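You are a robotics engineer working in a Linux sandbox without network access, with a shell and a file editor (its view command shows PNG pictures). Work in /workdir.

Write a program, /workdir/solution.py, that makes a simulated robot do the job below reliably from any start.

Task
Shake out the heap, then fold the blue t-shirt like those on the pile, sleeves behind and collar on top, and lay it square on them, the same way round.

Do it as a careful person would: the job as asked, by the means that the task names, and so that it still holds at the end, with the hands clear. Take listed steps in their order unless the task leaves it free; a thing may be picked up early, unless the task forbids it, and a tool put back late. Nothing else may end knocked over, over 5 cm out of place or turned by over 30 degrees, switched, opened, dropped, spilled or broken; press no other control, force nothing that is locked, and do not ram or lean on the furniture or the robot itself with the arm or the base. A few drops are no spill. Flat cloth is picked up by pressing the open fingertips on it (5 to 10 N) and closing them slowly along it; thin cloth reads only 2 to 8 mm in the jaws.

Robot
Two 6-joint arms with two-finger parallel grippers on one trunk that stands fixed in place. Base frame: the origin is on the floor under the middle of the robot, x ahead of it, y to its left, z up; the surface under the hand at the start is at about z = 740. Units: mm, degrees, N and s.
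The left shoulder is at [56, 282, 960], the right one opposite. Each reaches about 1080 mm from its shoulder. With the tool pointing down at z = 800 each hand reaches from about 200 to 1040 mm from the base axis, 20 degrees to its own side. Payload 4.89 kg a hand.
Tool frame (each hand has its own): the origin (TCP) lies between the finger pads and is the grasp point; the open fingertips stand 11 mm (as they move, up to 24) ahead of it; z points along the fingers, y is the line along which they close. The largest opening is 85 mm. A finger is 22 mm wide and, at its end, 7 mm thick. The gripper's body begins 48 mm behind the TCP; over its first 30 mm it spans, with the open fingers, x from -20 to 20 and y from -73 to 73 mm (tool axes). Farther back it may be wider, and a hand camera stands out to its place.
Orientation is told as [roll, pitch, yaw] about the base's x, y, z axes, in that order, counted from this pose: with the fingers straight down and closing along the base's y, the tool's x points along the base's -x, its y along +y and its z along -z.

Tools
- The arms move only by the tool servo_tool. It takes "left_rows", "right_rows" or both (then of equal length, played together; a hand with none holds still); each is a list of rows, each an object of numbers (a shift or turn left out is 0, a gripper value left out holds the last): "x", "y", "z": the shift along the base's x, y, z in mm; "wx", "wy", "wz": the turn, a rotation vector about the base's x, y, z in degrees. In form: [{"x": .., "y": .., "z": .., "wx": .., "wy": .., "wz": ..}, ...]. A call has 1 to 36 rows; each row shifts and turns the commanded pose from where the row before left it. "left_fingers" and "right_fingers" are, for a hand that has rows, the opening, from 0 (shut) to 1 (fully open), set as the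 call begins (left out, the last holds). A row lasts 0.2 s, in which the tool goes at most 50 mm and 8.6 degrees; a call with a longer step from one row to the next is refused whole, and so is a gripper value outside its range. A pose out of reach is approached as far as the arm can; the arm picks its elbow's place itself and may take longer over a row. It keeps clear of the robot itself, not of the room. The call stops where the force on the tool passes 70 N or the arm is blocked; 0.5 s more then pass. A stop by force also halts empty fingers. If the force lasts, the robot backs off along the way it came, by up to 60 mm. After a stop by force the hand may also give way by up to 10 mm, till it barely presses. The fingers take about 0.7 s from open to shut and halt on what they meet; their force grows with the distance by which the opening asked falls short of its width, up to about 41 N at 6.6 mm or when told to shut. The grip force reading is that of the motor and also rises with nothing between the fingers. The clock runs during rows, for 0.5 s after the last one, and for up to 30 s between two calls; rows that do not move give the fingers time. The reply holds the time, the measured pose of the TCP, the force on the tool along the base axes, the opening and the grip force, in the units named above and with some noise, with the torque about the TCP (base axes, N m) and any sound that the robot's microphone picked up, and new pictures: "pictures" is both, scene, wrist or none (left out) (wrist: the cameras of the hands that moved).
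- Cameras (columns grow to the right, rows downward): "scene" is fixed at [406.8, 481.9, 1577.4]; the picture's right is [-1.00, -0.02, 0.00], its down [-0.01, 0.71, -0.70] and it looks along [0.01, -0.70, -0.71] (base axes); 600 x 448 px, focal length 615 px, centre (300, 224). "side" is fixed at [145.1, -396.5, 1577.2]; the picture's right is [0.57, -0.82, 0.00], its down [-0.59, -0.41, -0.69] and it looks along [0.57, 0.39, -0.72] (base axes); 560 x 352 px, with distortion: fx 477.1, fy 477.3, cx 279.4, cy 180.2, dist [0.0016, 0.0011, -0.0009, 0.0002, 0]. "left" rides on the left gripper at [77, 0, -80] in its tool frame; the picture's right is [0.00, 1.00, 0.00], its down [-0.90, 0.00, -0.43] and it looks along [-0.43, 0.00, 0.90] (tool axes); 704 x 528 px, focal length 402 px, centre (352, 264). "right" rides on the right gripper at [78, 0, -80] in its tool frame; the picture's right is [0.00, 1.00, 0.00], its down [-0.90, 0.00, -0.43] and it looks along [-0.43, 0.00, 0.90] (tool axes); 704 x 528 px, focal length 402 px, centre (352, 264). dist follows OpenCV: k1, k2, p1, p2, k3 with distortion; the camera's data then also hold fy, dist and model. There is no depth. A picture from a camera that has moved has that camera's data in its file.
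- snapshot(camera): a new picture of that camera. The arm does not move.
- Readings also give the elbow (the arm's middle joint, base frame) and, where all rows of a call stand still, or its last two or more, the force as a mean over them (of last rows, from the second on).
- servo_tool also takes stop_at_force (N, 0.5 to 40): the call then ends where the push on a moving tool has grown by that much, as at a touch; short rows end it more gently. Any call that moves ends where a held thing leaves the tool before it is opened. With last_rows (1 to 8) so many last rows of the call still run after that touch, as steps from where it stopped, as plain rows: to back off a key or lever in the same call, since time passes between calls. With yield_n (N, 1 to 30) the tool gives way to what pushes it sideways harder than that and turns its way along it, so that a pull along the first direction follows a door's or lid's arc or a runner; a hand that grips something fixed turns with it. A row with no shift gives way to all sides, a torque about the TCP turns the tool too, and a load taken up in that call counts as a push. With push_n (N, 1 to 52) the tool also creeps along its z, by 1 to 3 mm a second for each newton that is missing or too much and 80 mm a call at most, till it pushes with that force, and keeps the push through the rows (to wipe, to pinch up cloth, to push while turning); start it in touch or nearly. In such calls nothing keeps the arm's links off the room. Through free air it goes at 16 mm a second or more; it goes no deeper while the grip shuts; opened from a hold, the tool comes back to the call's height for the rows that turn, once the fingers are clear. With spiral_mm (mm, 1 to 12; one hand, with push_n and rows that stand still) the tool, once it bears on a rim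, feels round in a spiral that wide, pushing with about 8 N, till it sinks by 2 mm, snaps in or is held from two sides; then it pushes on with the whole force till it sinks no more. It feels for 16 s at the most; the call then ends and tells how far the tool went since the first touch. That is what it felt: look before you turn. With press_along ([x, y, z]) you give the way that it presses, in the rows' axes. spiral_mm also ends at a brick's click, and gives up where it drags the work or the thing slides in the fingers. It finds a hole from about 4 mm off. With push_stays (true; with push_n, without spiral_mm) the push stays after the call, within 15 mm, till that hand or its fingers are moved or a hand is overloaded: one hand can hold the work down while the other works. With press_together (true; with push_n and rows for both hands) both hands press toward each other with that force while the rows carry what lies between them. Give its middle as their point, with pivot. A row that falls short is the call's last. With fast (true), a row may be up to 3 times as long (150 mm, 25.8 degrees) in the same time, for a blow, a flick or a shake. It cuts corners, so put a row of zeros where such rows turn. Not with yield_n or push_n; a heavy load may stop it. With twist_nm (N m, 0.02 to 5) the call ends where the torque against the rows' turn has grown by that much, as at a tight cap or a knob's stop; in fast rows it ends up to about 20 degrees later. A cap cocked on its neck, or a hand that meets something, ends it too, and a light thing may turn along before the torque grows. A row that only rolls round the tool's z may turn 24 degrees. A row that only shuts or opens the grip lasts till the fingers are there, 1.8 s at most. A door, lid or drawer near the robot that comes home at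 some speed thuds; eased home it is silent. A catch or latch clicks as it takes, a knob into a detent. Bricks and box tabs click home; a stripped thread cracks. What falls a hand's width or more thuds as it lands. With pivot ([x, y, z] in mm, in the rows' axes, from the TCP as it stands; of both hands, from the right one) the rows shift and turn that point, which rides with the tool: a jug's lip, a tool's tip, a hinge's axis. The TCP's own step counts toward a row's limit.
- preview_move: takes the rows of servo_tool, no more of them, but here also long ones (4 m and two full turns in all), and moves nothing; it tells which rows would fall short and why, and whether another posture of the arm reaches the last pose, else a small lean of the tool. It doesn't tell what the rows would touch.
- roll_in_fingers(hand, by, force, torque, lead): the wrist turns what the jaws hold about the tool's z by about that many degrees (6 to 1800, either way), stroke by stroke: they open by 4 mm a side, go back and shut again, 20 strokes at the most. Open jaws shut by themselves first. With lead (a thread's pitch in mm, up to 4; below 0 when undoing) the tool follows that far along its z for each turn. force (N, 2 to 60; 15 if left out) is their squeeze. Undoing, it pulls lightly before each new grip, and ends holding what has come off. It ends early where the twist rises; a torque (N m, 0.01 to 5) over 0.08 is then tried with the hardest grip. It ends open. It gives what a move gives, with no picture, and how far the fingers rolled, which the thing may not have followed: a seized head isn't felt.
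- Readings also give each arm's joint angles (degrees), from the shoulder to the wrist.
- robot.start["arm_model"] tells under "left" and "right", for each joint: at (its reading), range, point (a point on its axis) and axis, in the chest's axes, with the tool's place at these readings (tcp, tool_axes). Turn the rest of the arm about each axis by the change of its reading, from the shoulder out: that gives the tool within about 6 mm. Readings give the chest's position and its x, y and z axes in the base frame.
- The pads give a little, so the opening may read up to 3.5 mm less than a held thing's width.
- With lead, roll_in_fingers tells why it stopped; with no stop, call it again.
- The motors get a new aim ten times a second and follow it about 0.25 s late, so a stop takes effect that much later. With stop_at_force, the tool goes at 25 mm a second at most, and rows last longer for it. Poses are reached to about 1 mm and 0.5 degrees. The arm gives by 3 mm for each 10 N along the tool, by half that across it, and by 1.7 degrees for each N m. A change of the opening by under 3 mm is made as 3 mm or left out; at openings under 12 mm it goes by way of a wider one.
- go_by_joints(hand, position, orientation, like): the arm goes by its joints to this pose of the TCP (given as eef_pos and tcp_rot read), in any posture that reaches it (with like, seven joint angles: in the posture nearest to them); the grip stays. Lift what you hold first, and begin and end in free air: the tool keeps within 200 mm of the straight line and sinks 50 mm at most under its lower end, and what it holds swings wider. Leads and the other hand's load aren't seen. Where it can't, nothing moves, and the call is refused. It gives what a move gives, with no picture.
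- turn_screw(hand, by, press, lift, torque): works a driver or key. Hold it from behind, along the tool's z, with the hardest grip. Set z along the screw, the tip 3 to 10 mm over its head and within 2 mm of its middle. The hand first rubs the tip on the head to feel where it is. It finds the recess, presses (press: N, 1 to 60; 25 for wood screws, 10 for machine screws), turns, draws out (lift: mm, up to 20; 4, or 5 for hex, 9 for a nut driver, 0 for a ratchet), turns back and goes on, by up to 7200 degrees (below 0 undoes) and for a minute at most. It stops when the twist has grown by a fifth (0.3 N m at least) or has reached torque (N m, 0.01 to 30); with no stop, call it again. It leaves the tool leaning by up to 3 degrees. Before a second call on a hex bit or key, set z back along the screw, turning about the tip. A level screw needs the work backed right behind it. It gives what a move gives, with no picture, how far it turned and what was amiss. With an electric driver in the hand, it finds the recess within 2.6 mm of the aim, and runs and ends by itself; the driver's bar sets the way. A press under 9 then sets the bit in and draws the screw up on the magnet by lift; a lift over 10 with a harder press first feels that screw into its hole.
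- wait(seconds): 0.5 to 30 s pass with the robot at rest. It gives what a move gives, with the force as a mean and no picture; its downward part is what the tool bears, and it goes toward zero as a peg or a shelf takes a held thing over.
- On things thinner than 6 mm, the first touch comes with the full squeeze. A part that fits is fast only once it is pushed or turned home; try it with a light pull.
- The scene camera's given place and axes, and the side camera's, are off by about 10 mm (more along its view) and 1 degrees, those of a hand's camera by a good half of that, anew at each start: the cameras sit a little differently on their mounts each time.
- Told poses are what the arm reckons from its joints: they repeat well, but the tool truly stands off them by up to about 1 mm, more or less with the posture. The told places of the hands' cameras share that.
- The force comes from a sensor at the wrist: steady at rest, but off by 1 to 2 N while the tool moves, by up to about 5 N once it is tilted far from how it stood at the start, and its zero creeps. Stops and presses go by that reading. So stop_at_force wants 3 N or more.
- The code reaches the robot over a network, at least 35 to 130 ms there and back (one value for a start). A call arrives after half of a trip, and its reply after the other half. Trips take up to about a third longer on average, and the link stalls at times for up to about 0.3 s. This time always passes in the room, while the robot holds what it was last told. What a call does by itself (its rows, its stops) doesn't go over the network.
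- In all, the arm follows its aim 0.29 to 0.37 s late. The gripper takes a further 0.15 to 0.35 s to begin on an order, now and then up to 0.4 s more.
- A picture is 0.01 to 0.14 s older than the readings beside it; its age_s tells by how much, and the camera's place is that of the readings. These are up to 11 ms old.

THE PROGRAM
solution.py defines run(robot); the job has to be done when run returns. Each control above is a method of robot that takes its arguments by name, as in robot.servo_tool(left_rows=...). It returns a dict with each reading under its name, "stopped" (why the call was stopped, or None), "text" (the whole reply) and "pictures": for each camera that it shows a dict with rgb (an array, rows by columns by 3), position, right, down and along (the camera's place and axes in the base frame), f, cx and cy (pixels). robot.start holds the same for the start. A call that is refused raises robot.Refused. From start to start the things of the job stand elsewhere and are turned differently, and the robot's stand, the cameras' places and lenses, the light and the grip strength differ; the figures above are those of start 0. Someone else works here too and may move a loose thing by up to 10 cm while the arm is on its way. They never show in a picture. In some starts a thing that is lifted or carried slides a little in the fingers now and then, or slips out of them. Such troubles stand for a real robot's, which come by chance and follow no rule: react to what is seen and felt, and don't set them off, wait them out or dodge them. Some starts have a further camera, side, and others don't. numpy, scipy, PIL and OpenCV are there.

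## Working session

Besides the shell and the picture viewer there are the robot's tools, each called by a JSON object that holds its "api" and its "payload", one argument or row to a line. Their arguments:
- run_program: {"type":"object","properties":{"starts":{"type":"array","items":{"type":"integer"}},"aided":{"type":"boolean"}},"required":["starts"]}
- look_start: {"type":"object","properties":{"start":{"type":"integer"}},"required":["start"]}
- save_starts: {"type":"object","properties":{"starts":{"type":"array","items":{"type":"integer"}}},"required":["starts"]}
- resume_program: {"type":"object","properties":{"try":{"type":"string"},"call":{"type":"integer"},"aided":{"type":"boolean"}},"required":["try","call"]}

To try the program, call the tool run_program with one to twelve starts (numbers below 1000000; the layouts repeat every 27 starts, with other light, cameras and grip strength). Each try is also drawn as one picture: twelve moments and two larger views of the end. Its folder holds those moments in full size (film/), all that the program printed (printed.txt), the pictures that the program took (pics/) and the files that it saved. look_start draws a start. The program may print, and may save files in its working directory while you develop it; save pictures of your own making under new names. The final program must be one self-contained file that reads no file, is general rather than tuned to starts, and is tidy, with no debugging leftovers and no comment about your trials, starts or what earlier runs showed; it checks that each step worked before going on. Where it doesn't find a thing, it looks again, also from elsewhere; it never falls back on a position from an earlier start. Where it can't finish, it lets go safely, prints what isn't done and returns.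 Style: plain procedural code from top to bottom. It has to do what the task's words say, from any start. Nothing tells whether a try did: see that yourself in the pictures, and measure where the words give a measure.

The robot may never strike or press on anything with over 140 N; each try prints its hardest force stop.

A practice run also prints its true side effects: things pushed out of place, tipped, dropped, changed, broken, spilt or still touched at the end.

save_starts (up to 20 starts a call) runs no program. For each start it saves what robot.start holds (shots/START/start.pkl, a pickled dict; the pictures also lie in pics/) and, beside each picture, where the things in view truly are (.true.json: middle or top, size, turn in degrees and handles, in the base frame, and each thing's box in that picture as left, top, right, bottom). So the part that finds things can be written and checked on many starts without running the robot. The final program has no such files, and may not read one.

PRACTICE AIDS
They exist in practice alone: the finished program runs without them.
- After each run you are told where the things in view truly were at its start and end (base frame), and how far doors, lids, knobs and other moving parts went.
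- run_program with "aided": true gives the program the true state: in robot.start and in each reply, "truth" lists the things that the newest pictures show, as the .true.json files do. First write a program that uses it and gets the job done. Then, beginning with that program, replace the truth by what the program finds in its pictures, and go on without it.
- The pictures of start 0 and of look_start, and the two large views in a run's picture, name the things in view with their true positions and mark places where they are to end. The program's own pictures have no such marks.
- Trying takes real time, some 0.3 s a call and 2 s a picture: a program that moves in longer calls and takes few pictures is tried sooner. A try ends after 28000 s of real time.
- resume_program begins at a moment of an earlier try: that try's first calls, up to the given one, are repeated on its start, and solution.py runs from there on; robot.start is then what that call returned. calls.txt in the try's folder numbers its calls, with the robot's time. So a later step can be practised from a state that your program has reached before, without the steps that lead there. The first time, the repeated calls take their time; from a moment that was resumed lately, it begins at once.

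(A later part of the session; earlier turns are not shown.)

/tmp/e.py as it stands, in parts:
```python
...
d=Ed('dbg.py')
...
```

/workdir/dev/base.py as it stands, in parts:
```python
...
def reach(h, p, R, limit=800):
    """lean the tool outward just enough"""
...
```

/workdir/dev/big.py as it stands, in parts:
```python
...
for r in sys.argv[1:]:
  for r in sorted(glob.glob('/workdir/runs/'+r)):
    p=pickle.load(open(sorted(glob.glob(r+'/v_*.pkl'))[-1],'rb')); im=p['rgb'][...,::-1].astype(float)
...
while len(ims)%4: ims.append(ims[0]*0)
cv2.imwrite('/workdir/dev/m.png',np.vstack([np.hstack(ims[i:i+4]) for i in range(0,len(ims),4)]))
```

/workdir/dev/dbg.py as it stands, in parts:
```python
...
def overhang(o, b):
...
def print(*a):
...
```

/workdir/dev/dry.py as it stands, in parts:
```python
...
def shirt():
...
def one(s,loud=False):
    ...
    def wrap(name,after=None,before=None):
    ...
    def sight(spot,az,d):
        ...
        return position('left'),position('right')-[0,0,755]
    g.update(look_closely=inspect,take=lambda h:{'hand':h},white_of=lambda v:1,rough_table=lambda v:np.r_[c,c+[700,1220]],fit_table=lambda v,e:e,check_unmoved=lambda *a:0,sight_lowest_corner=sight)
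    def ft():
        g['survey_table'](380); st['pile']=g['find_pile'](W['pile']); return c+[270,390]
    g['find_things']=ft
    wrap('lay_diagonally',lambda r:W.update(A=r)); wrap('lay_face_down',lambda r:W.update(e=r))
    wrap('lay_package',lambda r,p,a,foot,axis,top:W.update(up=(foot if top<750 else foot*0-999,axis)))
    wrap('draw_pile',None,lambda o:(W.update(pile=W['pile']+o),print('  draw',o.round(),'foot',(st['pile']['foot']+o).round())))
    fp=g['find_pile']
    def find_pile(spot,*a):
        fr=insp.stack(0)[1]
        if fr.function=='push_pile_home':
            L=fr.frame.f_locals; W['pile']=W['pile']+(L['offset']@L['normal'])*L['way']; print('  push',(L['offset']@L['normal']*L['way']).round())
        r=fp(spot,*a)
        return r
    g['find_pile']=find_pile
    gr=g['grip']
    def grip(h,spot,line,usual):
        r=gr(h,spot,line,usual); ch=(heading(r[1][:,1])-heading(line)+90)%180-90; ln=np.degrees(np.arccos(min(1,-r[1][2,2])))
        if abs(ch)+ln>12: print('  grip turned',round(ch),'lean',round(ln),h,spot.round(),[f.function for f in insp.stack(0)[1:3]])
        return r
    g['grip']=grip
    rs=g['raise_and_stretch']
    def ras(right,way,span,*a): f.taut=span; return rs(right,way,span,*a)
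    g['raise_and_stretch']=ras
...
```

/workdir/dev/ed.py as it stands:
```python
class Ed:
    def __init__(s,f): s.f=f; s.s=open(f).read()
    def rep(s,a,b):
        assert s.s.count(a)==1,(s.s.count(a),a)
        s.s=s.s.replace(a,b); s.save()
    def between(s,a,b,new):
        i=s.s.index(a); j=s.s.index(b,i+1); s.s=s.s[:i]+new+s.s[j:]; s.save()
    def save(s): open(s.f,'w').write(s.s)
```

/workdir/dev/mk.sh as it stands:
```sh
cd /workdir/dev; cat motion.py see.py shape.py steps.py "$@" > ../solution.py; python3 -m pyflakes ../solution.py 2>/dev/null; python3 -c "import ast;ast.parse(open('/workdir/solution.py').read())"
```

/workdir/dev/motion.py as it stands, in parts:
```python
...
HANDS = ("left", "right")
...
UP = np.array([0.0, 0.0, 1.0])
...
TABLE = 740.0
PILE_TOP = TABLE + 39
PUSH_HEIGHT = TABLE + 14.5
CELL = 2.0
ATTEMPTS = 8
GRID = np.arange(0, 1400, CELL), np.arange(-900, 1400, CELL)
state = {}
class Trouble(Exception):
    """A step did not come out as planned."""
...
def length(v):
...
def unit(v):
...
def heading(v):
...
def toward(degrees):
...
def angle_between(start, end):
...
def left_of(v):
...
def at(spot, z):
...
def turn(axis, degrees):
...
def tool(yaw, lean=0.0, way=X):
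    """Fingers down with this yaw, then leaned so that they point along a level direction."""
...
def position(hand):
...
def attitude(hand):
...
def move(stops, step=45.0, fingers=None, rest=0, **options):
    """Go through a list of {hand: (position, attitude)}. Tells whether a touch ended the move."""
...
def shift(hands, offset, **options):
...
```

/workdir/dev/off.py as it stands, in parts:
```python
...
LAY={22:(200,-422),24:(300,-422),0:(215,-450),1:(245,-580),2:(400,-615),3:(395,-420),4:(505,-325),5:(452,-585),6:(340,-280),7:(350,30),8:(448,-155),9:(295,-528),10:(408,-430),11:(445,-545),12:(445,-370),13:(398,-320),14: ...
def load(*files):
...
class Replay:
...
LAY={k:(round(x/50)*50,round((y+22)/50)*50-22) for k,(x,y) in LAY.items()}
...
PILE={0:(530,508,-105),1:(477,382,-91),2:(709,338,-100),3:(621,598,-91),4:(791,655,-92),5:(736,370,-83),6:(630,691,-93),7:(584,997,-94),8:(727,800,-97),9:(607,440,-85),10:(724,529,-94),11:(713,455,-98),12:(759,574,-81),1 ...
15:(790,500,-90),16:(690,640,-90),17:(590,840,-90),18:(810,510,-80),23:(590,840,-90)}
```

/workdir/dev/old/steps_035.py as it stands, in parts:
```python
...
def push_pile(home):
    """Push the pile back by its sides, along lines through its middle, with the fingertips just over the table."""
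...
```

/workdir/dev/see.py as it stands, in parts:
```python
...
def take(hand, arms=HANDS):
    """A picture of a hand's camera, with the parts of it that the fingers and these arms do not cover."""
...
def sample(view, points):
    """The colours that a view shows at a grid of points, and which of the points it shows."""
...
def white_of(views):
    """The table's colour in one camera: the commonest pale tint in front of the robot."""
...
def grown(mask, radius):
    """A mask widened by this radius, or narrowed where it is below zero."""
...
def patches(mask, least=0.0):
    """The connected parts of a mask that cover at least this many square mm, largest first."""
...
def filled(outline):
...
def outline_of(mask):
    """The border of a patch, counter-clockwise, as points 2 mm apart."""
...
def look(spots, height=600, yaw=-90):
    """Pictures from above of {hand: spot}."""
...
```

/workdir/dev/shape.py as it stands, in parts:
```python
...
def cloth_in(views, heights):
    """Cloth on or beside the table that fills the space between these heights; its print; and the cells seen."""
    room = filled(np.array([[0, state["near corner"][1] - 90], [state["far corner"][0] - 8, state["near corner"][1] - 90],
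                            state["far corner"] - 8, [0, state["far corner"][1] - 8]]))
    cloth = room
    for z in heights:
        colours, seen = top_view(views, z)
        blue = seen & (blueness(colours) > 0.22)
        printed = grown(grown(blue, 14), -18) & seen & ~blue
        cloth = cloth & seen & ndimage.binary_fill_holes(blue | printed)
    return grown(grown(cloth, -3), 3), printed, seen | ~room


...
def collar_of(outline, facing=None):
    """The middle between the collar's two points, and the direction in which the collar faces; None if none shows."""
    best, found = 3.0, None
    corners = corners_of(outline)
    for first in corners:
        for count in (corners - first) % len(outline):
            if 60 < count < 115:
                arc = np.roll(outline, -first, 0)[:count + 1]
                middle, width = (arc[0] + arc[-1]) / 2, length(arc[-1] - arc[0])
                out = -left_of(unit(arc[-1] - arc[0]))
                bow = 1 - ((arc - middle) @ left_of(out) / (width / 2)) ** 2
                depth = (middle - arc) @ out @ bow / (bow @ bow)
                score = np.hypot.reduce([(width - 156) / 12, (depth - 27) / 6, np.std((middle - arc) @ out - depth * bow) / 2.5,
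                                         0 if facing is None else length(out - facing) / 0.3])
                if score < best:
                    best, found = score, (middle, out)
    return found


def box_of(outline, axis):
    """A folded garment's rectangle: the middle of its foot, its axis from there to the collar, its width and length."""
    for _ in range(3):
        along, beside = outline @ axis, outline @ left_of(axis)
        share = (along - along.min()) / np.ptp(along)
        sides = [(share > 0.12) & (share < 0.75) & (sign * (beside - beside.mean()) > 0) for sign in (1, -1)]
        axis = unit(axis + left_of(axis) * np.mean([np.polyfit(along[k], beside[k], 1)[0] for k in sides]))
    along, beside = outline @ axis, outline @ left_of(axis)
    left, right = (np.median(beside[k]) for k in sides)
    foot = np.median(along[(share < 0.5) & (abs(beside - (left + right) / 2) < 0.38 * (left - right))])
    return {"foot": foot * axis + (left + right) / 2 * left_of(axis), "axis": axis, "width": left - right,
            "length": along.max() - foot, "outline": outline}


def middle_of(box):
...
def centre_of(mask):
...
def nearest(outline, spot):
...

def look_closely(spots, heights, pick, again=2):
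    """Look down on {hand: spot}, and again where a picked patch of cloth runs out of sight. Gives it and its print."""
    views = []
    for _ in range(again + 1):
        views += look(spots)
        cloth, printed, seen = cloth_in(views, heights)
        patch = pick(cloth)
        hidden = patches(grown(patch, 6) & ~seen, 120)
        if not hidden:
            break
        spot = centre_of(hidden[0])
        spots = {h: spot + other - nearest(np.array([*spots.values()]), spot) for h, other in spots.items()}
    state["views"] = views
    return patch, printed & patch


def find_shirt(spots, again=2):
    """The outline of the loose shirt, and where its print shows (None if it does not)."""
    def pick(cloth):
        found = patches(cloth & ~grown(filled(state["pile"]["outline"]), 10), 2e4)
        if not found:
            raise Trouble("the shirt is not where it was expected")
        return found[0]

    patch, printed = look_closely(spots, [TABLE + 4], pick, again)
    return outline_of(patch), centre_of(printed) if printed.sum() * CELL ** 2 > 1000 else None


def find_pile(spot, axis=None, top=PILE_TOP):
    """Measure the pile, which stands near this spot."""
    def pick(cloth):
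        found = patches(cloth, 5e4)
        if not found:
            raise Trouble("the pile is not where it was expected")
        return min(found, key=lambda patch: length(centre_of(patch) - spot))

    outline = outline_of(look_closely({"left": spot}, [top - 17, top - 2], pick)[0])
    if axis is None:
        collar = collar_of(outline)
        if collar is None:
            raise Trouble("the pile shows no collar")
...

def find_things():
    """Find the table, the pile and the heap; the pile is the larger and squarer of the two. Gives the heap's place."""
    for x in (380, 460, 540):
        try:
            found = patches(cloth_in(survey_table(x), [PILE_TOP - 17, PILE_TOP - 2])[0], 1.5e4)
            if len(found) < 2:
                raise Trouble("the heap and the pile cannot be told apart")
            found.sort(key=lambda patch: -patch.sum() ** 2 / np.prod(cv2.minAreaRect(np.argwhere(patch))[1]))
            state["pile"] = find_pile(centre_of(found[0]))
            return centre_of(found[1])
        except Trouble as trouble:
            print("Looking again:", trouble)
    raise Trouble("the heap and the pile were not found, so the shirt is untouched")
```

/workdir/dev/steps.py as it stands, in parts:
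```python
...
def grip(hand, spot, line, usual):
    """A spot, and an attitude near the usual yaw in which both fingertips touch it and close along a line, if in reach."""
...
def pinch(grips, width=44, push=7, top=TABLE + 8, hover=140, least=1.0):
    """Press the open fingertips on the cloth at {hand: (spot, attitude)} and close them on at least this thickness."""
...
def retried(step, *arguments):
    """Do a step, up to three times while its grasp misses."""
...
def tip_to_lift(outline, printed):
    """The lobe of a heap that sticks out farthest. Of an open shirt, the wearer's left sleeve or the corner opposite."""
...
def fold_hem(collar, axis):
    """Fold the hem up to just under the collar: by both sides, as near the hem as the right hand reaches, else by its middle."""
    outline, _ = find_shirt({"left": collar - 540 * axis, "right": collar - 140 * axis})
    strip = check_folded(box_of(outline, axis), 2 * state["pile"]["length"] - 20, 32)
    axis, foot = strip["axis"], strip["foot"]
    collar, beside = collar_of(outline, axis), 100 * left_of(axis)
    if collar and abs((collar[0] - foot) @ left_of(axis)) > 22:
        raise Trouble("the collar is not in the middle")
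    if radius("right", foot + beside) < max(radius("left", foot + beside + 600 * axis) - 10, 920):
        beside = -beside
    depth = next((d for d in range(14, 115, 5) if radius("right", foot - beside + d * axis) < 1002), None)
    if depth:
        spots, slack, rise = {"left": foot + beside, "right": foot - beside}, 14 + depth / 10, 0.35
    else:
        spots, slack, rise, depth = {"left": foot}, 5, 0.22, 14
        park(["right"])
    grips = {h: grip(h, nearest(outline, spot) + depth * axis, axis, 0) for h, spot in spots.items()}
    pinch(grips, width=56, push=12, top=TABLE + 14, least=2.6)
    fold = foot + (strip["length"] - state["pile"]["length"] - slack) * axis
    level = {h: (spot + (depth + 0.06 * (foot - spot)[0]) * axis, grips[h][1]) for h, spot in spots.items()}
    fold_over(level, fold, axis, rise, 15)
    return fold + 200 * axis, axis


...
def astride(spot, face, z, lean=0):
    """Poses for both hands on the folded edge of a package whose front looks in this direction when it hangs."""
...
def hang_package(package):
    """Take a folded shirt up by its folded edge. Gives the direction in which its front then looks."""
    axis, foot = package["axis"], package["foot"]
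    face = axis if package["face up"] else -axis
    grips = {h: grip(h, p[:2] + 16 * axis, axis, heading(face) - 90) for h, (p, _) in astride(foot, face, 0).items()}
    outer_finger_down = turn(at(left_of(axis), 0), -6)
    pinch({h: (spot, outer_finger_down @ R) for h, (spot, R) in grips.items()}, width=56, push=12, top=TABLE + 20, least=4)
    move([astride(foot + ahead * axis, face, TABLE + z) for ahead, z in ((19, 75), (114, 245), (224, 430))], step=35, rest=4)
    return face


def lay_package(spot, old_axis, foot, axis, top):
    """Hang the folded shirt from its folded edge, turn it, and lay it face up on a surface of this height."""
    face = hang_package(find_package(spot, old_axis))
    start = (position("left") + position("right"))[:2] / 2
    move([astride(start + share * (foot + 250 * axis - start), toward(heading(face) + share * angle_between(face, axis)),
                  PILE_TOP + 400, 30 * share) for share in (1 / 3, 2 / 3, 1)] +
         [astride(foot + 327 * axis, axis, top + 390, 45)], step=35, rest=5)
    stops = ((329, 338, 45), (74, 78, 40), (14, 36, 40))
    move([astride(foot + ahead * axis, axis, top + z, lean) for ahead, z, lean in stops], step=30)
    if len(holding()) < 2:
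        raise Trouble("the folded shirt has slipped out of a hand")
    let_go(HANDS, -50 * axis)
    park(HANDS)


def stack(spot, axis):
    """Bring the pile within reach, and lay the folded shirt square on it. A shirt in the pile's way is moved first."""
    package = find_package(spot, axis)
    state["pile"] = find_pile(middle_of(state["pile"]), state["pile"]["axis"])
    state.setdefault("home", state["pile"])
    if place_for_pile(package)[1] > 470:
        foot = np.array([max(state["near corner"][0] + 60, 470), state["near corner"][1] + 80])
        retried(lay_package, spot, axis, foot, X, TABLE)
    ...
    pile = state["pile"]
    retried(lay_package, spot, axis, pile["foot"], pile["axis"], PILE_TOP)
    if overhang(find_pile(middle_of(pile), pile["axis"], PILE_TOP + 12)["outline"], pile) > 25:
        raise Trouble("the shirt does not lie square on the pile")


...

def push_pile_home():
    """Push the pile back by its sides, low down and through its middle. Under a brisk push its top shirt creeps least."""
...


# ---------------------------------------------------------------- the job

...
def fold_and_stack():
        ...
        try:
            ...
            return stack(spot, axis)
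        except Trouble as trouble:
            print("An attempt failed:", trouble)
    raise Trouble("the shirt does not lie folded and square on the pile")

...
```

```bash
cd /workdir/dev; python3 - <<'E'
from ed import Ed
e=Ed('steps.py')
e.between('def push_pile_home():','# ---------------------------------------------------------------- the job','''def push_pile(middle, normal, depth, way, twist):
    """Push the pile along a way through its middle, from the side that faces against this normal and lies this deep."""
    lever, twisting = -depth * way / (way @ normal) - 11 * normal, turn(UP, twist)
    spot, goal = middle + lever, middle + way + twisting[:2, :2] @ lever
    R = tool((heading(normal) + 135) % 180 - 135, 12, normal)
    move([{"left": (at(spot - 55 * normal, TABLE + z), R)} for z in (190, 110)], fingers=85)
    if not shift(["left"], (PUSH_HEIGHT - position("left")[2]) * UP, stop_at_force=8):
        move([{"left": (at(spot + 6 * normal, PUSH_HEIGHT), R)}], step=12)
        move([{"left": (at(goal, PUSH_HEIGHT), twisting @ R)}], step=40)
    move([{"left": (position("left") + at(-25 * normal, up), attitude("left"))} for up in (0, 130)])


def push_pile_home():
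    """Push the pile back to its place and check it. A slanted push is overdone, as the fingers slide along the cloth."""
    home = state["home"]
    half_length, half_width = home["length"] / 2, home["width"] / 2
    for pushes_left in range(4, -1, -1):
        pile = state["pile"]
        axis, twist = pile["axis"], angle_between(pile["axis"], home["axis"])
        middle = pile["foot"] + axis * half_length
        offset, sheared = middle_of(home) - middle, pile["width"] > home["width"] + 35
        sides = ((axis, half_length, 0, 13), (-axis, half_length + 18, 0, 13),
                 (left_of(axis), half_width + 7, 0.45, 15), (-left_of(axis), half_width + 7, 0.45, 28))
        normal, depth, most, leeway = max(sides, key=lambda side: side[0] @ offset - side[3])
        if (offset @ normal < leeway and not sheared) or not pushes_left:
            break
        slant = np.clip(1.25 * (offset @ left_of(normal)) / (offset @ normal), -most, most)
        push_pile(middle, normal, depth, (offset @ normal) * (normal + slant * left_of(normal)), twist)
        state["pile"] = find_pile(middle_of(home), home["axis"], PILE_TOP + 12)
    if length(offset) > 40 or abs(twist) > 20 or sheared:
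        raise Trouble("the pile does not stand square in its place")


''')
e.rep('14 + depth / 10, 0.35','11 + depth / 10, 0.35')
e.rep('''    retried(lay_package, spot, axis, pile["foot"], pile["axis"], PILE_TOP)
''','''    creep = 0.01 * (state["home"]["foot"] - pile["foot"])
    retried(lay_package, spot, axis, pile["foot"] - creep, pile["axis"], PILE_TOP)
''')
e.rep('''    """Bring the pile within reach, and lay the folded shirt square on it. A shirt in the pile's way is moved first."""''',
'''    """Bring the pile within reach and lay the folded shirt on it, allowing for its creep when the pile is pushed back.

    A shirt that lies in the pile's way is moved first.
    """''')
e.rep('''        except Trouble as trouble:
            print("Not done:", trouble)''','''        except Exception as trouble:
            print("Not done:", trouble)''')
e=Ed('motion.py'); e.rep('ATTEMPTS = 8','ATTEMPTS = 10')
e=Ed('shape.py')
e.rep('''        axis = unit(axis + left_of(axis) * np.mean(''','''        if min(k.sum() for k in sides) < 10:
            raise Trouble("the cloth is not folded square")
        axis = unit(axis + left_of(axis) * np.mean(''')
e.between('def look_closely(','def find_things','''def look_closely(spots, heights, pick, again=2):
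    """Look down on {hand: spot} for a patch of cloth, and from elsewhere while it is out of sight. Gives it and its print."""
    views = []
    for _ in range(again + 1):
        views += look(spots)
        cloth, printed, seen = cloth_in(views, heights)
        patch = pick(cloth)
        if patch is None:
            spots = {h: spot + 220 * unit((state["near corner"] + state["far corner"]) / 2 - spot) for h, spot in spots.items()}
            continue
        hidden = patches(grown(patch, 6) & ~seen, 120)
        if not hidden:
            break
        spot = centre_of(hidden[0])
        spots = {h: spot + other - nearest(np.array([*spots.values()]), spot) for h, other in spots.items()}
    if patch is None:
        raise Trouble("no cloth lies where it was expected")
    state["views"] = views
    return patch, printed & patch


def find_shirt(spots, again=2):
    """The outline of the loose shirt, and whether its print shows."""
    def pick(cloth):
        return next(iter(patches(cloth & ~grown(filled(state["pile"]["outline"]), 10), 2e4)), None)

    patch, printed = look_closely(spots, [TABLE + 4], pick, again)
    return outline_of(patch), printed.sum() * CELL ** 2 > 1000


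def find_pile(spot, axis=None, top=PILE_TOP):
    """Measure the pile, which stands near this spot."""
    def pick(cloth):
        return min(patches(cloth, 5e4), key=lambda patch: length(centre_of(patch) - spot), default=None)

    outline = outline_of(look_closely({"left": spot}, [top - 17, top - 2], pick)[0])
    if axis is None:
        collar = collar_of(outline)
        if collar is None:
            raise Trouble("the pile shows no collar")
        axis = collar[1]
    return box_of(outline, axis)


''')
E
grep -n "printed" steps.py
```

```text
99:def tip_to_lift(outline, printed):
106:        side = left_of(out) * (1 if printed is None else -1)
246:    outline, printed = find_shirt({"left": shoulder + [-150, 480]}, again=0)
247:    if printed is None:
318:    outline, printed = find_shirt({"left": spot + [-60, 330], "right": spot})
319:    box = check_folded(box_of(outline, axis), state["pile"]["length"] - 5, 28 if printed is None else 45)
320:    return {**box, "face up": printed is not None}
```

```bash
cd /workdir/dev; python3 - <<'E'
from ed import Ed
e=Ed('shape.py')
e.between('''        patch = pick(cloth)
''','''    if patch is None:
        raise''','''        patch, places = pick(cloth), np.array([*spots.values()])
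        if patch is None:
            step = 220 * unit((state["near corner"] + state["far corner"]) / 2 - places.mean(0))
        else:
            hidden = patches(grown(patch, 6) & ~seen, 120)
            if not hidden:
                break
            step = centre_of(hidden[0]) - nearest(places, centre_of(hidden[0]))
        spots = {h: spot + step for h, spot in spots.items()}
''')
e=Ed('steps.py')
e.rep('def tip_to_lift(outline, printed):','def tip_to_lift(outline, face_up):')
e.rep('(1 if printed is None else -1)','(-1 if face_up else 1)')
e.rep('''    outline, printed = find_shirt({"left": shoulder + [-150, 480]}, again=0)
    if printed is None:''','''    outline, face_up = find_shirt({"left": shoulder + [-150, 480]}, again=0)
    if not face_up:''')
e.rep('''    outline, printed = find_shirt({"left": spot + [-60, 330], "right": spot})''','''    outline, face_up = find_shirt({"left": spot + [-60, 330], "right": spot})''')
e.rep('28 if printed is None else 45','45 if face_up else 28')
e.rep('"face up": printed is not None','"face up": face_up')
e=Ed('dry.py')
e.between("    fp=g['find_pile']","    gr=g['grip']","    wrap('push_pile',lambda r,m,n,d,way,t:(W.update(pile=W['pile']+way-0.2*(way@left_of(n))*left_of(n)),print('  push',way.round())))\n")
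E
timeout 550 python3 dry.py 2>&1 | grep -v "^  grip\|^  draw\|sim \|wrist hand -1[56]\|fold_hem/pinch" | cut -c1-150 | awk '/^layout/{printf "\n%s %s:",$1,$2; next}{printf " |%s",$0}' | cut -c1-260; sh mk.sh; wc ../solution.py; awk 'length>120' ../solution.py | wc -l; awk 'length>130{print length": "$0}' ../solution.py
```

```text
layout 0: |  push [-60. 374.] |  push [-99.  27.]
layout 1: |  push [-140.  324.] |  push [-21.   0.]
layout 2: |  push [-13. 311.]
layout 3: |  push [-44. 460.]
layout 4: |  push [109. 490.]
layout 5: |  push [ 14. 289.]
layout 6: |  push [-61. 474.]
layout 7: |  push [  8. 567.]
layout 8: |  push [ 81. 472.]
layout 9: |  push [  8. 366.]
layout 10: |  push [  6. 385.]
layout 11: |  push [-14. 406.]
layout 12: |  push [113. 417.]
layout 13: |  push [-18. 445.]
layout 14: |  push [-136.  434.]
layout 15: |  push [ 63. 413.]
layout 16: |  push [ -0. 479.]
layout 17: |  push [-30. 479.]
layout 18: |  push [ 85. 401.]
layout 19: |  push [-106.  387.]
layout 20: |  push [  4. 363.]
layout 21: |  push [-86. 253.]
layout 22: |  push [-195.  415.] |  push [-83.  -1.]
layout 23: |  push [-30. 479.]
layout 24: |  push [-120.  365.]
layout 25: |  push [ 60. 402.]
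layout 26: |  push [-20. 533.]
 1068  6660 50024 ../solution.py
14
```

```bash
cd /workdir/dev; grep -n '.\{121,\}' motion.py see.py shape.py steps.py; ls ../runs/048_start109/pics | tail -6; cat ../runs/048_start109/pics/$(ls ../runs/048_start109/pics | grep json | grep -v true | tail -1); tail -5 ../runs/048_start109/calls.txt | cut -c1-200; cat off.py | head -40
```

```text
see.py:176:    state.update({"far corner": np.full(2, 1e4), "mount": {h: np.zeros(6) for h in HANDS}, "white": {h: 1.0 for h in HANDS}})
shape.py:5:    room = filled(np.array([[0, state["near corner"][1] - 90], [state["far corner"][0] - 8, state["near corner"][1] - 90],
shape.py:35:                score = np.hypot.reduce([(width - 156) / 12, (depth - 27) / 6, np.std((middle - arc) @ out - depth * bow) / 2.5,
shape.py:90:    """Look down on {hand: spot} for a patch of cloth, and from elsewhere while it is out of sight. Gives it and its print."""
steps.py:18:    """A spot, and an attitude near the usual yaw in which both fingertips touch it and close along a line, if in reach."""
steps.py:100:    """The lobe of a heap that sticks out farthest. Of an open shirt, the wearer's left sleeve or the corner opposite."""
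steps.py:140:    """Take the shirt up by a tip with the right hand and shake it out. The left hand fetches a tip that lies too far."""
steps.py:158:    """Look sideways at the hanging shirt. Gives the camera's place, and its lowest corner as seen from there or None."""
steps.py:284:    grips = {"left": grip("left", hem + 20 * (axis - away), away, -90), "right": grip("right", sleeve - 17 * away, away, -30)}
steps.py:291:    """Fold the hem up to just under the collar: by both sides, as near the hem as the right hand reaches, else by its middle."""
steps.py:358:    pinch({h: (spot, outer_finger_down @ R) for h, (spot, R) in grips.items()}, width=56, push=12, top=TABLE + 20, least=4)
steps.py:359:    move([astride(foot + ahead * axis, face, TABLE + z) for ahead, z in ((19, 75), (114, 245), (224, 430))], step=35, rest=4)
steps.py:367:    move([astride(start + share * (foot + 250 * axis - start), toward(heading(face) + share * angle_between(face, axis)),
steps.py:425:    """Push the pile back to its place and check it. A slanted push is overdone, as the fingers slide along the cloth."""
171_left.json
171_left.png
186_left.json
186_left.png
194_left.json
194_left.png
{"position": [474.6, 382.2, 1339.8], "right": [1.0, -0.0004, -0.0039], "down": [0.0005, -0.9733, 0.2297], "along": [-0.0038, -0.2297, -0.9733], "f": 402.1, "cx": 352.0, "cy": 264.0, "age_s": 0.032}163 322.7 s servo_tool
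164 324.5 s servo_tool
165 326.1 s servo_tool
166 327.0 s servo_tool
167 328.4 s servo_tool
"""offline helpers: load module, build views from saved pictures"""
import pickle, sys, glob, json, numpy as np, cv2
sys.path.insert(0,'/workdir/dev')
from mont import mont
LAY={22:(200,-422),24:(300,-422),0:(215,-450),1:(245,-580),2:(400,-615),3:(395,-420),4:(505,-325),5:(452,-585),6:(340,-280),7:(350,30),8:(448,-155),9:(295,-528),10:(408,-430),11:(445,-545),12:(445,-370),13:(398,-320),14:(243,-380),15:(495,-495),16:(405,-328),17:(295,-130),18:(548,-467),19:(195,-527),20:(445,-530),21:(288,-643),23:(300,-120),25:(492,-515),26:(365,-75)}
def load(*files):
    g={}
    exec("".join(open('/workdir/dev/'+f+'.py').read() for f in files),g)
    g['state'].update(mount={h:np.zeros(6) for h in g['HANDS']},white={h:1.0 for h in g['HANDS']})
    return g
class Replay:
    def __init__(s,p): s.p=p
    def snapshot(s,camera): return {"pictures":{camera:s.p}}
def view(g,f,hand=None):
    p=pickle.load(open(f,'rb'))
    hand=hand or p.get('hand') or ('left' if f.endswith(('left.pkl','_l.pkl')) else 'right')
    g['state'].update(robot=Replay(p),reading=p['reading'])
    v=g['take'](hand); v['truth']=p.get('truth'); return v
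def show(g,colours,box,marks=(),lines=(),text='',seen=None,zoom=1):
    im=np.clip(colours[...,::-1]*190,0,255).astype(np.uint8).copy()
    if seen is not None: im[~seen]//=3
    a=g['cells_of'](np.array(box[:2])); b=g['cells_of'](np.array(box[2:]))
    a=np.maximum(a,0); im=np.ascontiguousarray(im[a[0]:b[0],a[1]:b[1]][::-1,::-1]); b=a+im.shape[:2]
    im=cv2.resize(im,None,fx=zoom,fy=zoom,interpolation=cv2.INTER_CUBIC)
    def px(p):
        c=(np.asarray(p,float)[...,:2]-g['spots_of']([0,0]))/g['CELL']
        return np.rint(np.stack([(b[1]-0.5-c[...,1])*zoom,(b[0]-0.5-c[...,0])*zoom],-1)).astype(np.int32)
    for l in lines: cv2.polylines(im,[px(l)],True,(0,255,0),1)
    for name,p in marks:
        q=tuple(map(int,px(p))); col=(0,0,255) if name[:1].isupper() else (0,255,255)
        cv2.circle(im,q,2,col,-1); cv2.putText(im,name,(q[0]+4,q[1]),0,0.4,col,1)
    cv2.putText(im,str(text),(3,14),0,0.5,(0,0,255),1)
    return im
def truth(s):
    return json.load(open(glob.glob('/workdir/shots/%d/pics/*scene.true.json'%(s%27))[0]))['things']

LAY={k:(round(x/50)*50,round((y+22)/50)*50-22) for k,(x,y) in LAY.items()}
LAY[0]=(250,-472); LAY[9]=(300,-522); LAY[15]=(500,-472); LAY=dict(sorted(LAY.items()))

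PILE={0:(530,508,-105),1:(477,382,-91),2:(709,338,-100),3:(621,598,-91),4:(791,655,-92),5:(736,370,-83),6:(630,691,-93),7:(584,997,-94),8:(727,800,-97),9:(607,440,-85),10:(724,529,-94),11:(713,455,-98),12:(759,574,-81),13:(639,619,-85),14:(564,581,-95),19:(543,438,-99),20:(738,429,-88),21:(533,332,-84),22:(412,550,-89),24:(546,522,-83),25:(785,472,-86),26:(563,943,-90),
```

```bash
cd /workdir/dev; python3 - <<'E'
from ed import Ed
e=Ed('see.py')
e.rep('''    state.update({"far corner": np.full(2, 1e4), "mount": {h: np.zeros(6) for h in HANDS}, "white": {h: 1.0 for h in HANDS}})
''','''    state["far corner"] = np.full(2, 1e4)
    state.update(mount={h: np.zeros(6) for h in HANDS}, white={h: 1.0 for h in HANDS})
''')
e=Ed('shape.py')
e.between('    room = filled(','    cloth = room','''    right, (back, left) = state["near corner"][1] - 90, state["far corner"] - 8
    room = filled(np.array([[0, right], [back, right], [back, left], [0, left]]))
''')
e.between('                score = np.hypot.reduce','                if score < best','''                roughness = np.std((middle - arc) @ out - depth * bow)
                score = np.hypot.reduce([(width - 156) / 12, (depth - 27) / 6, roughness / 2.5,
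                                         0 if facing is None else length(out - facing) / 0.3])
''')
e.rep('"""Look down on {hand: spot} for a patch of cloth, and from elsewhere while it is out of sight. Gives it and its print."""','"""Find a patch of cloth and its print from over {hand: spot}, and from elsewhere while it is out of sight."""')
e=Ed('steps.py')
e.rep('"""A spot, and an attitude near the usual yaw in which both fingertips touch it and close along a line, if in reach."""','"""A spot, and an attitude within reach in which both fingertips touch it and close nearly along a line."""')
e.rep('"""The lobe of a heap that sticks out farthest. Of an open shirt, the wearer\'s left sleeve or the corner opposite."""','"""A heap\'s farthest lobe; of an open shirt, its left sleeve or the corner opposite. Also gives the way inward."""')
e.rep('"""Take the shirt up by a tip with the right hand and shake it out. The left hand fetches a tip that lies too far."""','"""Take the shirt up by a tip with the right hand and shake it out. The left hand fetches a far tip first."""')
e.rep('"""Look sideways at the hanging shirt. Gives the camera\'s place, and its lowest corner as seen from there or None."""','"""Look sideways at the hanging shirt. Gives the camera\'s place and the lowest corner seen from there, or None."""')
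e.rep('''away, -90), "right": grip("right", sleeve''','''away, -90),
             "right": grip("right", sleeve''')
e.rep('"""Fold the hem up to just under the collar: by both sides, as near the hem as the right hand reaches, else by its middle."""','"""Fold the hem up to the collar: by both sides, as near the hem as the right hand reaches, else by its middle."""')
e.between('    pinch({h: (spot, outer_finger_down','    return face','''    grips = {h: (spot, outer_finger_down @ R) for h, (spot, R) in grips.items()}
    pinch(grips, width=56, push=12, top=TABLE + 20, least=4)
    stops = ((19, 75), (114, 245), (224, 430))
    move([astride(foot + ahead * axis, face, TABLE + z) for ahead, z in stops], step=35, rest=4)
''')
e.between('    move([astride(start + share','    stops = ((329','''    way, swing = foot + 250 * axis - start, angle_between(face, axis)
    carry = [astride(start + share * way, toward(heading(face) + share * swing), PILE_TOP + 400, 30 * share)
             for share in (1 / 3, 2 / 3, 1)]
    move(carry + [astride(foot + 327 * axis, axis, top + 390, 45)], step=35, rest=5)
''')
e.rep('"""Push the pile back to its place and check it. A slanted push is overdone, as the fingers slide along the cloth."""','"""Push the pile back to its place and check it. A slant is overdone, as the fingers slide along the cloth."""')
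e.rep('"""Push the pile along a way through its middle, from the side that faces against this normal and lies this deep."""','"""Push the pile by this way, low down on the side that lies this deep behind its middle along this normal."""')
E
grep -n '.\{121,\}' motion.py see.py shape.py steps.py; timeout 550 python3 dry.py 0 7 26 2>&1 | tail -22; sh mk.sh; cp ../solution.py old/final_049.py; grep -n "open(\|pickle\|imwrite\|truth\|log(" ../solution.py
```

```text
layout 0 [ 250. -472.] (530, 508, -105)
  draw [ 128. -392.] foot [488. 162.]
  push [-60. 374.]
  push [-99.  27.]
  sim 243 s, cpu 3
layout 7 [350.  28.] (584, 997, -94)
  grip turned -20 lean 28 right [813. 195.] ['lay_face_up', 'retried']
  grip turned -20 lean 30 right [885. 152.] ['fold_far_side', 'retried']
  grip turned 0 lean 12 right [630. 324.] ['hang_package', 'lay_package']
  draw [ -14. -567.] foot [395. 442.]
  push [  8. 567.]
  sim 277 s, cpu 3
layout 26 [350. -72.] (563, 943, -90)
  grip turned -15 lean 14 right [791. 150.] ['lay_face_up', 'retried']
  grip turned -15 lean 30 right [929.  52.] ['fold_far_side', 'retried']
  grip turned 25 lean 32 right [481. 484.] ['fold_hem', 'retried']
  draw [  17. -533.] foot [405. 410.]
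  push [-20. 533.]
  sim 238 s, cpu 3
```

{"api": "run_program", "payload": {
  "starts": [1001,1003,1005,1006,1007,1011,1014,1015,1017,1018,1020,1021]
}}

```text
start 1001: the program ran to its end; ended at 329 s after 160 calls; force stops 0; side effects: none; picture: runs/049_start1001/film.png
truly, at the start (base frame, mm): blue t-shirt middle [673.0, -238.0, 784.0], its own corners (two of the hem, then the upper outer ends) [[581.0, -260.0, 745.0], [681.0, -218.0, 742.0], [611.0, -377.0, 752.0], [597.0, -188.0, 741.0]], the middle of its top edge [787.0, -255.0, 744.0], 12% lying open; folded blue t-shirt middle [709.0, 338.0, 769.0], turned -100.0 degrees
truly, at the end (base frame, mm): blue t-shirt middle [699.0, 342.0, 792.0], its own corners (two of the hem, then the upper outer ends) [[853.0, 384.0, 802.0], [818.0, 232.0, 787.0], [765.0, 366.0, 785.0], [766.0, 293.0, 798.0]], the middle of its top edge [875.0, 315.0, 781.0], 28% lying open

start 1003: the program ran to its end; ended at 338 s after 160 calls; force stops 0; side effects: none; picture: runs/049_start1003/film.png
truly, at the start (base frame, mm): blue t-shirt middle [790.0, 67.0, 784.0], its own corners (two of the hem, then the upper outer ends) [[695.0, 63.0, 745.0], [801.0, 86.0, 742.0], [704.0, -58.0, 752.0], [724.0, 130.0, 741.0]], the middle of its top edge [899.0, 30.0, 744.0], 12% lying open
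truly, at the end (base frame, mm): blue t-shirt middle [771.0, 659.0, 793.0], its own corners (two of the hem, then the upper outer ends) [[915.0, 699.0, 793.0], [905.0, 579.0, 784.0], [831.0, 694.0, 792.0], [826.0, 593.0, 802.0]], the middle of its top edge [949.0, 644.0, 781.0], 27% lying open

start 1005: the program ran to its end; ended at 339 s after 160 calls; force stops 0; side effects: none; picture: runs/049_start1005/film.png
truly, at the start (base frame, mm): blue t-shirt middle [581.0, 135.0, 784.0], its own corners (two of the hem, then the upper outer ends) [[486.0, 131.0, 745.0], [592.0, 154.0, 742.0], [495.0, 10.0, 752.0], [515.0, 198.0, 741.0]], the middle of its top edge [690.0, 98.0, 744.0], 12% lying open; folded blue t-shirt middle [629.0, 691.0, 769.0], turned -93.0 degrees; folded blue t-shirt middle [646.0, 691.0, 749.0], turned -95.0 degrees
truly, at the end (base frame, mm): blue t-shirt middle [617.0, 686.0, 792.0], its own corners (two of the hem, then the upper outer ends) [[766.0, 741.0, 784.0], [752.0, 617.0, 785.0], [706.0, 731.0, 802.0], [655.0, 620.0, 796.0]], the middle of its top edge [792.0, 677.0, 781.0], 27% lying open

start 1006: the program ran to its end; ended at 387 s after 181 calls; force stops 0; side effects: none; picture: runs/049_start1006/film.png
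truly, at the start (base frame, mm): blue t-shirt middle [561.0, 463.0, 784.0], its own corners (two of the hem, then the upper outer ends) [[468.0, 480.0, 744.0], [576.0, 479.0, 742.0], [449.0, 360.0, 752.0], [511.0, 539.0, 741.0]], the middle of its top edge [659.0, 402.0, 744.0], 12% lying open
truly, at the end (base frame, mm): blue t-shirt middle [581.0, 999.0, 793.0], its own corners (two of the hem, then the upper outer ends) [[770.0, 1070.0, 790.0], [701.0, 921.0, 786.0], [670.0, 993.0, 786.0], [668.0, 978.0, 800.0]], the middle of its top edge [750.0, 993.0, 781.0], 29% lying open

start 1007: the program ran to its end; ended at 340 s after 160 calls; force stops 0; side effects: none; picture: runs/049_start1007/film.png
truly, at the start (base frame, mm): blue t-shirt middle [676.0, 295.0, 784.0], its own corners (two of the hem, then the upper outer ends) [[582.0, 300.0, 744.0], [689.0, 312.0, 742.0], [578.0, 179.0, 752.0], [616.0, 364.0, 741.0]], the middle of its top edge [781.0, 247.0, 744.0], 12% lying open
truly, at the end (base frame, mm): blue t-shirt middle [708.0, 801.0, 792.0], its own corners (two of the hem, then the upper outer ends) [[913.0, 888.0, 789.0], [849.0, 714.0, 789.0], [766.0, 829.0, 784.0], [750.0, 737.0, 802.0]], the middle of its top edge [871.0, 775.0, 782.0], 27% lying open

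start 1011: the program ran to its end; ended at 328 s after 160 calls; force stops 0; side effects: none; picture: runs/049_start1011/film.png
truly, at the start (base frame, mm): blue t-shirt middle [760.0, 19.0, 784.0], its own corners (two of the hem, then the upper outer ends) [[669.0, 44.0, 745.0], [777.0, 33.0, 742.0], [640.0, -73.0, 752.0], [717.0, 99.0, 741.0]], the middle of its top edge [853.0, -50.0, 744.0], 12% lying open
truly, at the end (base frame, mm): blue t-shirt middle [754.0, 570.0, 792.0], its own corners (two of the hem, then the upper outer ends) [[894.0, 676.0, 784.0], [893.0, 481.0, 790.0], [802.0, 635.0, 789.0], [832.0, 521.0, 793.0]], the middle of its top edge [938.0, 577.0, 781.0], 29% lying open

start 1014: the program ran to its end; ended at 321 s after 160 calls; force stops 0; side effects: none; picture: runs/049_start1014/film.png
truly, at the start (base frame, mm): blue t-shirt middle [769.0, -89.0, 784.0], its own corners (two of the hem, then the upper outer ends) [[676.0, -70.0, 745.0], [785.0, -74.0, 742.0], [654.0, -189.0, 752.0], [720.0, -11.0, 741.0]], the middle of its top edge [865.0, -152.0, 744.0], 12% lying open
truly, at the end (base frame, mm): blue t-shirt middle [761.0, 487.0, 793.0], its own corners (two of the hem, then the upper outer ends) [[928.0, 552.0, 784.0], [899.0, 407.0, 787.0], [838.0, 507.0, 794.0], [824.0, 422.0, 798.0]], the middle of its top edge [933.0, 462.0, 781.0], 27% lying open

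start 1015: the program ran to its end; ended at 330 s after 160 calls; force stops 0; side effects: none; picture: runs/049_start1015/film.png
truly, at the start (base frame, mm): blue t-shirt middle [708.0, 92.0, 784.0], its own corners (two of the hem, then the upper outer ends) [[618.0, 65.0, 745.0], [715.0, 113.0, 742.0], [656.0, -50.0, 752.0], [629.0, 137.0, 741.0]], the middle of its top edge [823.0, 83.0, 744.0], 12% lying open; folded blue t-shirt middle [613.0, 665.0, 769.0], turned -92.0 degrees; folded blue t-shirt middle [629.0, 666.0, 749.0], turned -95.0 degrees
truly, at the end (base frame, mm): blue t-shirt middle [602.0, 668.0, 792.0], its own corners (two of the hem, then the upper outer ends) [[763.0, 721.0, 784.0], [750.0, 592.0, 788.0], [686.0, 697.0, 791.0], [662.0, 608.0, 801.0]], the middle of its top edge [779.0, 666.0, 781.0], 27% lying open

start 1017: the program ran to its end; ended at 342 s after 160 calls; force stops 0; side effects: none; picture: runs/049_start1017/film.png
truly, at the start (base frame, mm): blue t-shirt middle [769.0, -55.0, 784.0], its own corners (two of the hem, then the upper outer ends) [[677.0, -31.0, 745.0], [786.0, -40.0, 742.0], [649.0, -148.0, 752.0], [725.0, 25.0, 741.0]], the middle of its top edge [862.0, -123.0, 744.0], 12% lying open
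truly, at the end (base frame, mm): blue t-shirt middle [775.0, 510.0, 792.0], its own corners (two of the hem, then the upper outer ends) [[943.0, 603.0, 783.0], [919.0, 419.0, 786.0], [862.0, 543.0, 789.0], [815.0, 439.0, 796.0]], the middle of its top edge [952.0, 495.0, 781.0], 27% lying open

start 1018: the program ran to its end; ended at 342 s after 167 calls; force stops 0; side effects: none; picture: runs/049_start1018/film.png
truly, at the start (base frame, mm): blue t-shirt middle [489.0, -88.0, 784.0], its own corners (two of the hem, then the upper outer ends) [[407.0, -134.0, 745.0], [491.0, -66.0, 742.0], [469.0, -238.0, 752.0], [402.0, -61.0, 741.0]], the middle of its top edge [604.0, -71.0, 744.0], 12% lying open; folded blue t-shirt middle [543.0, 438.0, 769.0], turned -99.0 degrees; folded blue t-shirt middle [558.0, 439.0, 749.0], turned -102.0 degrees
truly, at the end (base frame, mm): blue t-shirt middle [524.0, 438.0, 792.0], its own corners (two of the hem, then the upper outer ends) [[699.0, 497.0, 782.0], [660.0, 356.0, 784.0], [607.0, 469.0, 796.0], [557.0, 362.0, 793.0]], the middle of its top edge [698.0, 410.0, 781.0], 27% lying open

start 1020: the program ran to its end; ended at 313 s after 160 calls; force stops 0; side effects: none; picture: runs/049_start1020/film.png
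truly, at the start (base frame, mm): blue t-shirt middle [494.0, -195.0, 784.0], its own corners (two of the hem, then the upper outer ends) [[403.0, -222.0, 744.0], [500.0, -175.0, 742.0], [439.0, -337.0, 752.0], [415.0, -149.0, 741.0]], the middle of its top edge [609.0, -206.0, 744.0], 12% lying open; folded blue t-shirt middle [533.0, 332.0, 769.0], turned -84.0 degrees
truly, at the end (base frame, mm): blue t-shirt middle [522.0, 334.0, 793.0], its own corners (two of the hem, then the upper outer ends) [[677.0, 422.0, 784.0], [648.0, 256.0, 785.0], [580.0, 380.0, 789.0], [598.0, 304.0, 804.0]], the middle of its top edge [694.0, 363.0, 781.0], 28% lying open

start 1021: the program ran to its end; ended at 355 s after 167 calls; force stops 0; side effects: none; picture: runs/049_start1021/film.png
truly, at the start (base frame, mm): blue t-shirt middle [511.0, -23.0, 784.0], its own corners (two of the hem, then the upper outer ends) [[418.0, -5.0, 744.0], [527.0, -8.0, 742.0], [399.0, -125.0, 752.0], [462.0, 54.0, 741.0]], the middle of its top edge [609.0, -84.0, 744.0], 12% lying open
truly, at the end (base frame, mm): blue t-shirt middle [391.0, 542.0, 793.0], its own corners (two of the hem, then the upper outer ends) [[553.0, 614.0, 790.0], [532.0, 463.0, 787.0], [465.0, 560.0, 795.0], [469.0, 487.0, 808.0]], the middle of its top edge [566.0, 540.0, 781.0], 27% lying open
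```

```bash
cd /workdir/dev; cat ../runs/049*/printed.txt; ls ../runs/049_start1001/pics | grep png | tail -12; cat > fm.py <<'E'
"""fm.py RUNS: measure the end of tries of the final build from their pictures"""
from off import *
g=load('motion','see','shape'); st=g['state']; from types import SimpleNamespace as N; G=N(**g)
def pic(f):
    p=json.load(open(f[:-4]+'.json')); p['rgb']=cv2.imread(f)[...,::-1]
    st.update(robot=Replay(p),reading={'left_gripper_width':85}); return G.take('left',arms=())
ims=[]
for r in sys.argv[1:]:
  for r in sorted(glob.glob('/workdir/runs/'+r)):
    s=int(r.split('start')[-1]); c=np.array(LAY[s%27],float); st['near corner'],st['far corner']=c,c+[700,1220]
    F=sorted(glob.glob(r+'/pics/*_left.png'),key=lambda f:int(f.split('/')[-1].split('_')[0])); F=[f for f in F if '000_' not in f]
    st['white']={'left':1.0}; st['white']={'left':G.white_of([pic(f) for f in F[:2]])}
    home=np.array(PILE[s%27][:2],float); ax=G.toward(PILE[s%27][2]+90)
    def box(f,top,spot):
        v=pic(f); P=G.patches(G.cloth_in([v],[top-17,top-2])[0],5e4); return v,G.box_of(G.outline_of(min(P,key=lambda p:G.length(G.centre_of(p)-spot))),ax)
    v0,b0=box(F[7],779,home); v1,b1=box(F[-1],797,home)
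    def over(o,b):
        al,be=(o-b['foot'])@b['axis'],(o-b['foot'])@G.left_of(b['axis']); return be.max()-b['width']/2,-be.min()-b['width']/2,-al.min(),al.max()-b['length']
    col=G.collar_of(b1['outline'],ax); d=(b1['foot']-b0['foot'])
    print(s,'lay %2d'%(s%27),'pile %.0fx%.0f end %.0fx%.0f'%(b0['width'],b0['length'],b1['width'],b1['length']),'| foot off %3.0f %3.0f turn %4.1f'%(d@ax,d@G.left_of(ax),G.angle_between(b0['axis'],b1['axis'])),'| beyond first pile L%3.0f R%3.0f N%3.0f F%3.0f'%over(b1['outline'],b0),'| sticks out %2.0f'%G.overhang(b1['outline'],b1),'| collar',('%3.0f'%((col[0]-b1['foot'])@G.left_of(b1['axis'])) if col else '?'))
    a,b=np.meshgrid(np.arange(400,-50,-1.0),np.arange(195,-195,-1.0),indexing='ij')
    P=b0['foot']+a[...,None]*b0['axis']+b[...,None]*G.left_of(b0['axis']); im=G.sample(v1,np.dstack([P,np.full(a.shape,795.0)]))[0][...,::-1]
    im=np.ascontiguousarray(np.uint8(np.clip(im*140/np.median(im[150:300,120:270,0]),0,255))); w,l=b0['width']/2,b0['length']
    cv2.rectangle(im,(int(195-w),int(400-l)),(int(195+w),400),(0,255,0),1); cv2.rectangle(im,(int(170-w),int(375-l)),(int(220+w),425),(0,0,255),1)
    cv2.putText(im,str(s),(4,16),0,0.55,(0,0,255),2); ims.append(im)
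while len(ims)%4: ims.append(ims[0]*0)
cv2.imwrite('/workdir/dev/m.png',np.vstack([np.hstack(ims[i:i+4]) for i in range(0,len(ims),4)]))
E
python3 fm.py '049*'
```

```text
124_left.png
125_right.png
138_left.png
139_right.png
141_left.png
150_left.png
152_left.png
153_right.png
155_left.png
156_right.png
173_left.png
187_left.png
1001 lay  2 pile 267x345 end 268x346 | foot off   5  -4 turn  1.9 | beyond first pile L 19 R  5 N -1 F  9 | sticks out 13 | collar   4
1003 lay  4 pile 271x350 end 265x354 | foot off  -2   2 turn  0.2 | beyond first pile L  4 R  2 N  4 F  2 | sticks out  7 | collar  -4
1005 lay  6 pile 269x347 end 265x354 | foot off   4  -0 turn -0.8 | beyond first pile L -0 R  6 N -3 F 11 | sticks out  6 | collar   2
1006 lay  7 pile 269x349 end 288x347 | foot off  11  -3 turn  1.7 | beyond first pile L 20 R 15 N -7 F 11 | sticks out 12 | collar   4
1007 lay  8 pile 270x351 end 266x346 | foot off  -1  -1 turn  1.0 | beyond first pile L 16 R  4 N  4 F -5 | sticks out 14 | collar   1
1011 lay 12 pile 270x352 end 282x361 | foot off   3   1 turn -0.7 | beyond first pile L 12 R 12 N -2 F 13 | sticks out  8 | collar ?
1014 lay 15 pile 270x349 end 269x345 | foot off   2  -4 turn  3.1 | beyond first pile L 16 R -0 N  0 F  3 | sticks out  9 | collar -12
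1015 lay 16 pile 268x346 end 264x348 | foot off   7  -3 turn  2.0 | beyond first pile L 12 R  1 N -5 F 11 | sticks out 10 | collar   3
1017 lay 18 pile 271x351 end 269x353 | foot off   3  -7 turn  3.6 | beyond first pile L 19 R -1 N -1 F  9 | sticks out  9 | collar -13
1018 lay 19 pile 277x357 end 277x360 | foot off  -1  -1 turn  0.6 | beyond first pile L  6 R  2 N  3 F  3 | sticks out  5 | collar  -1
1020 lay 21 pile 264x343 end 267x341 | foot off   7  -6 turn  3.4 | beyond first pile L 19 R  0 N -6 F  8 | sticks out  8 | collar   1
1021 lay 22 pile 269x349 end 264x355 | foot off  -6 -15 turn  2.6 | beyond first pile L  4 R 10 N  6 F -4 | sticks out 10 | collar -10
```

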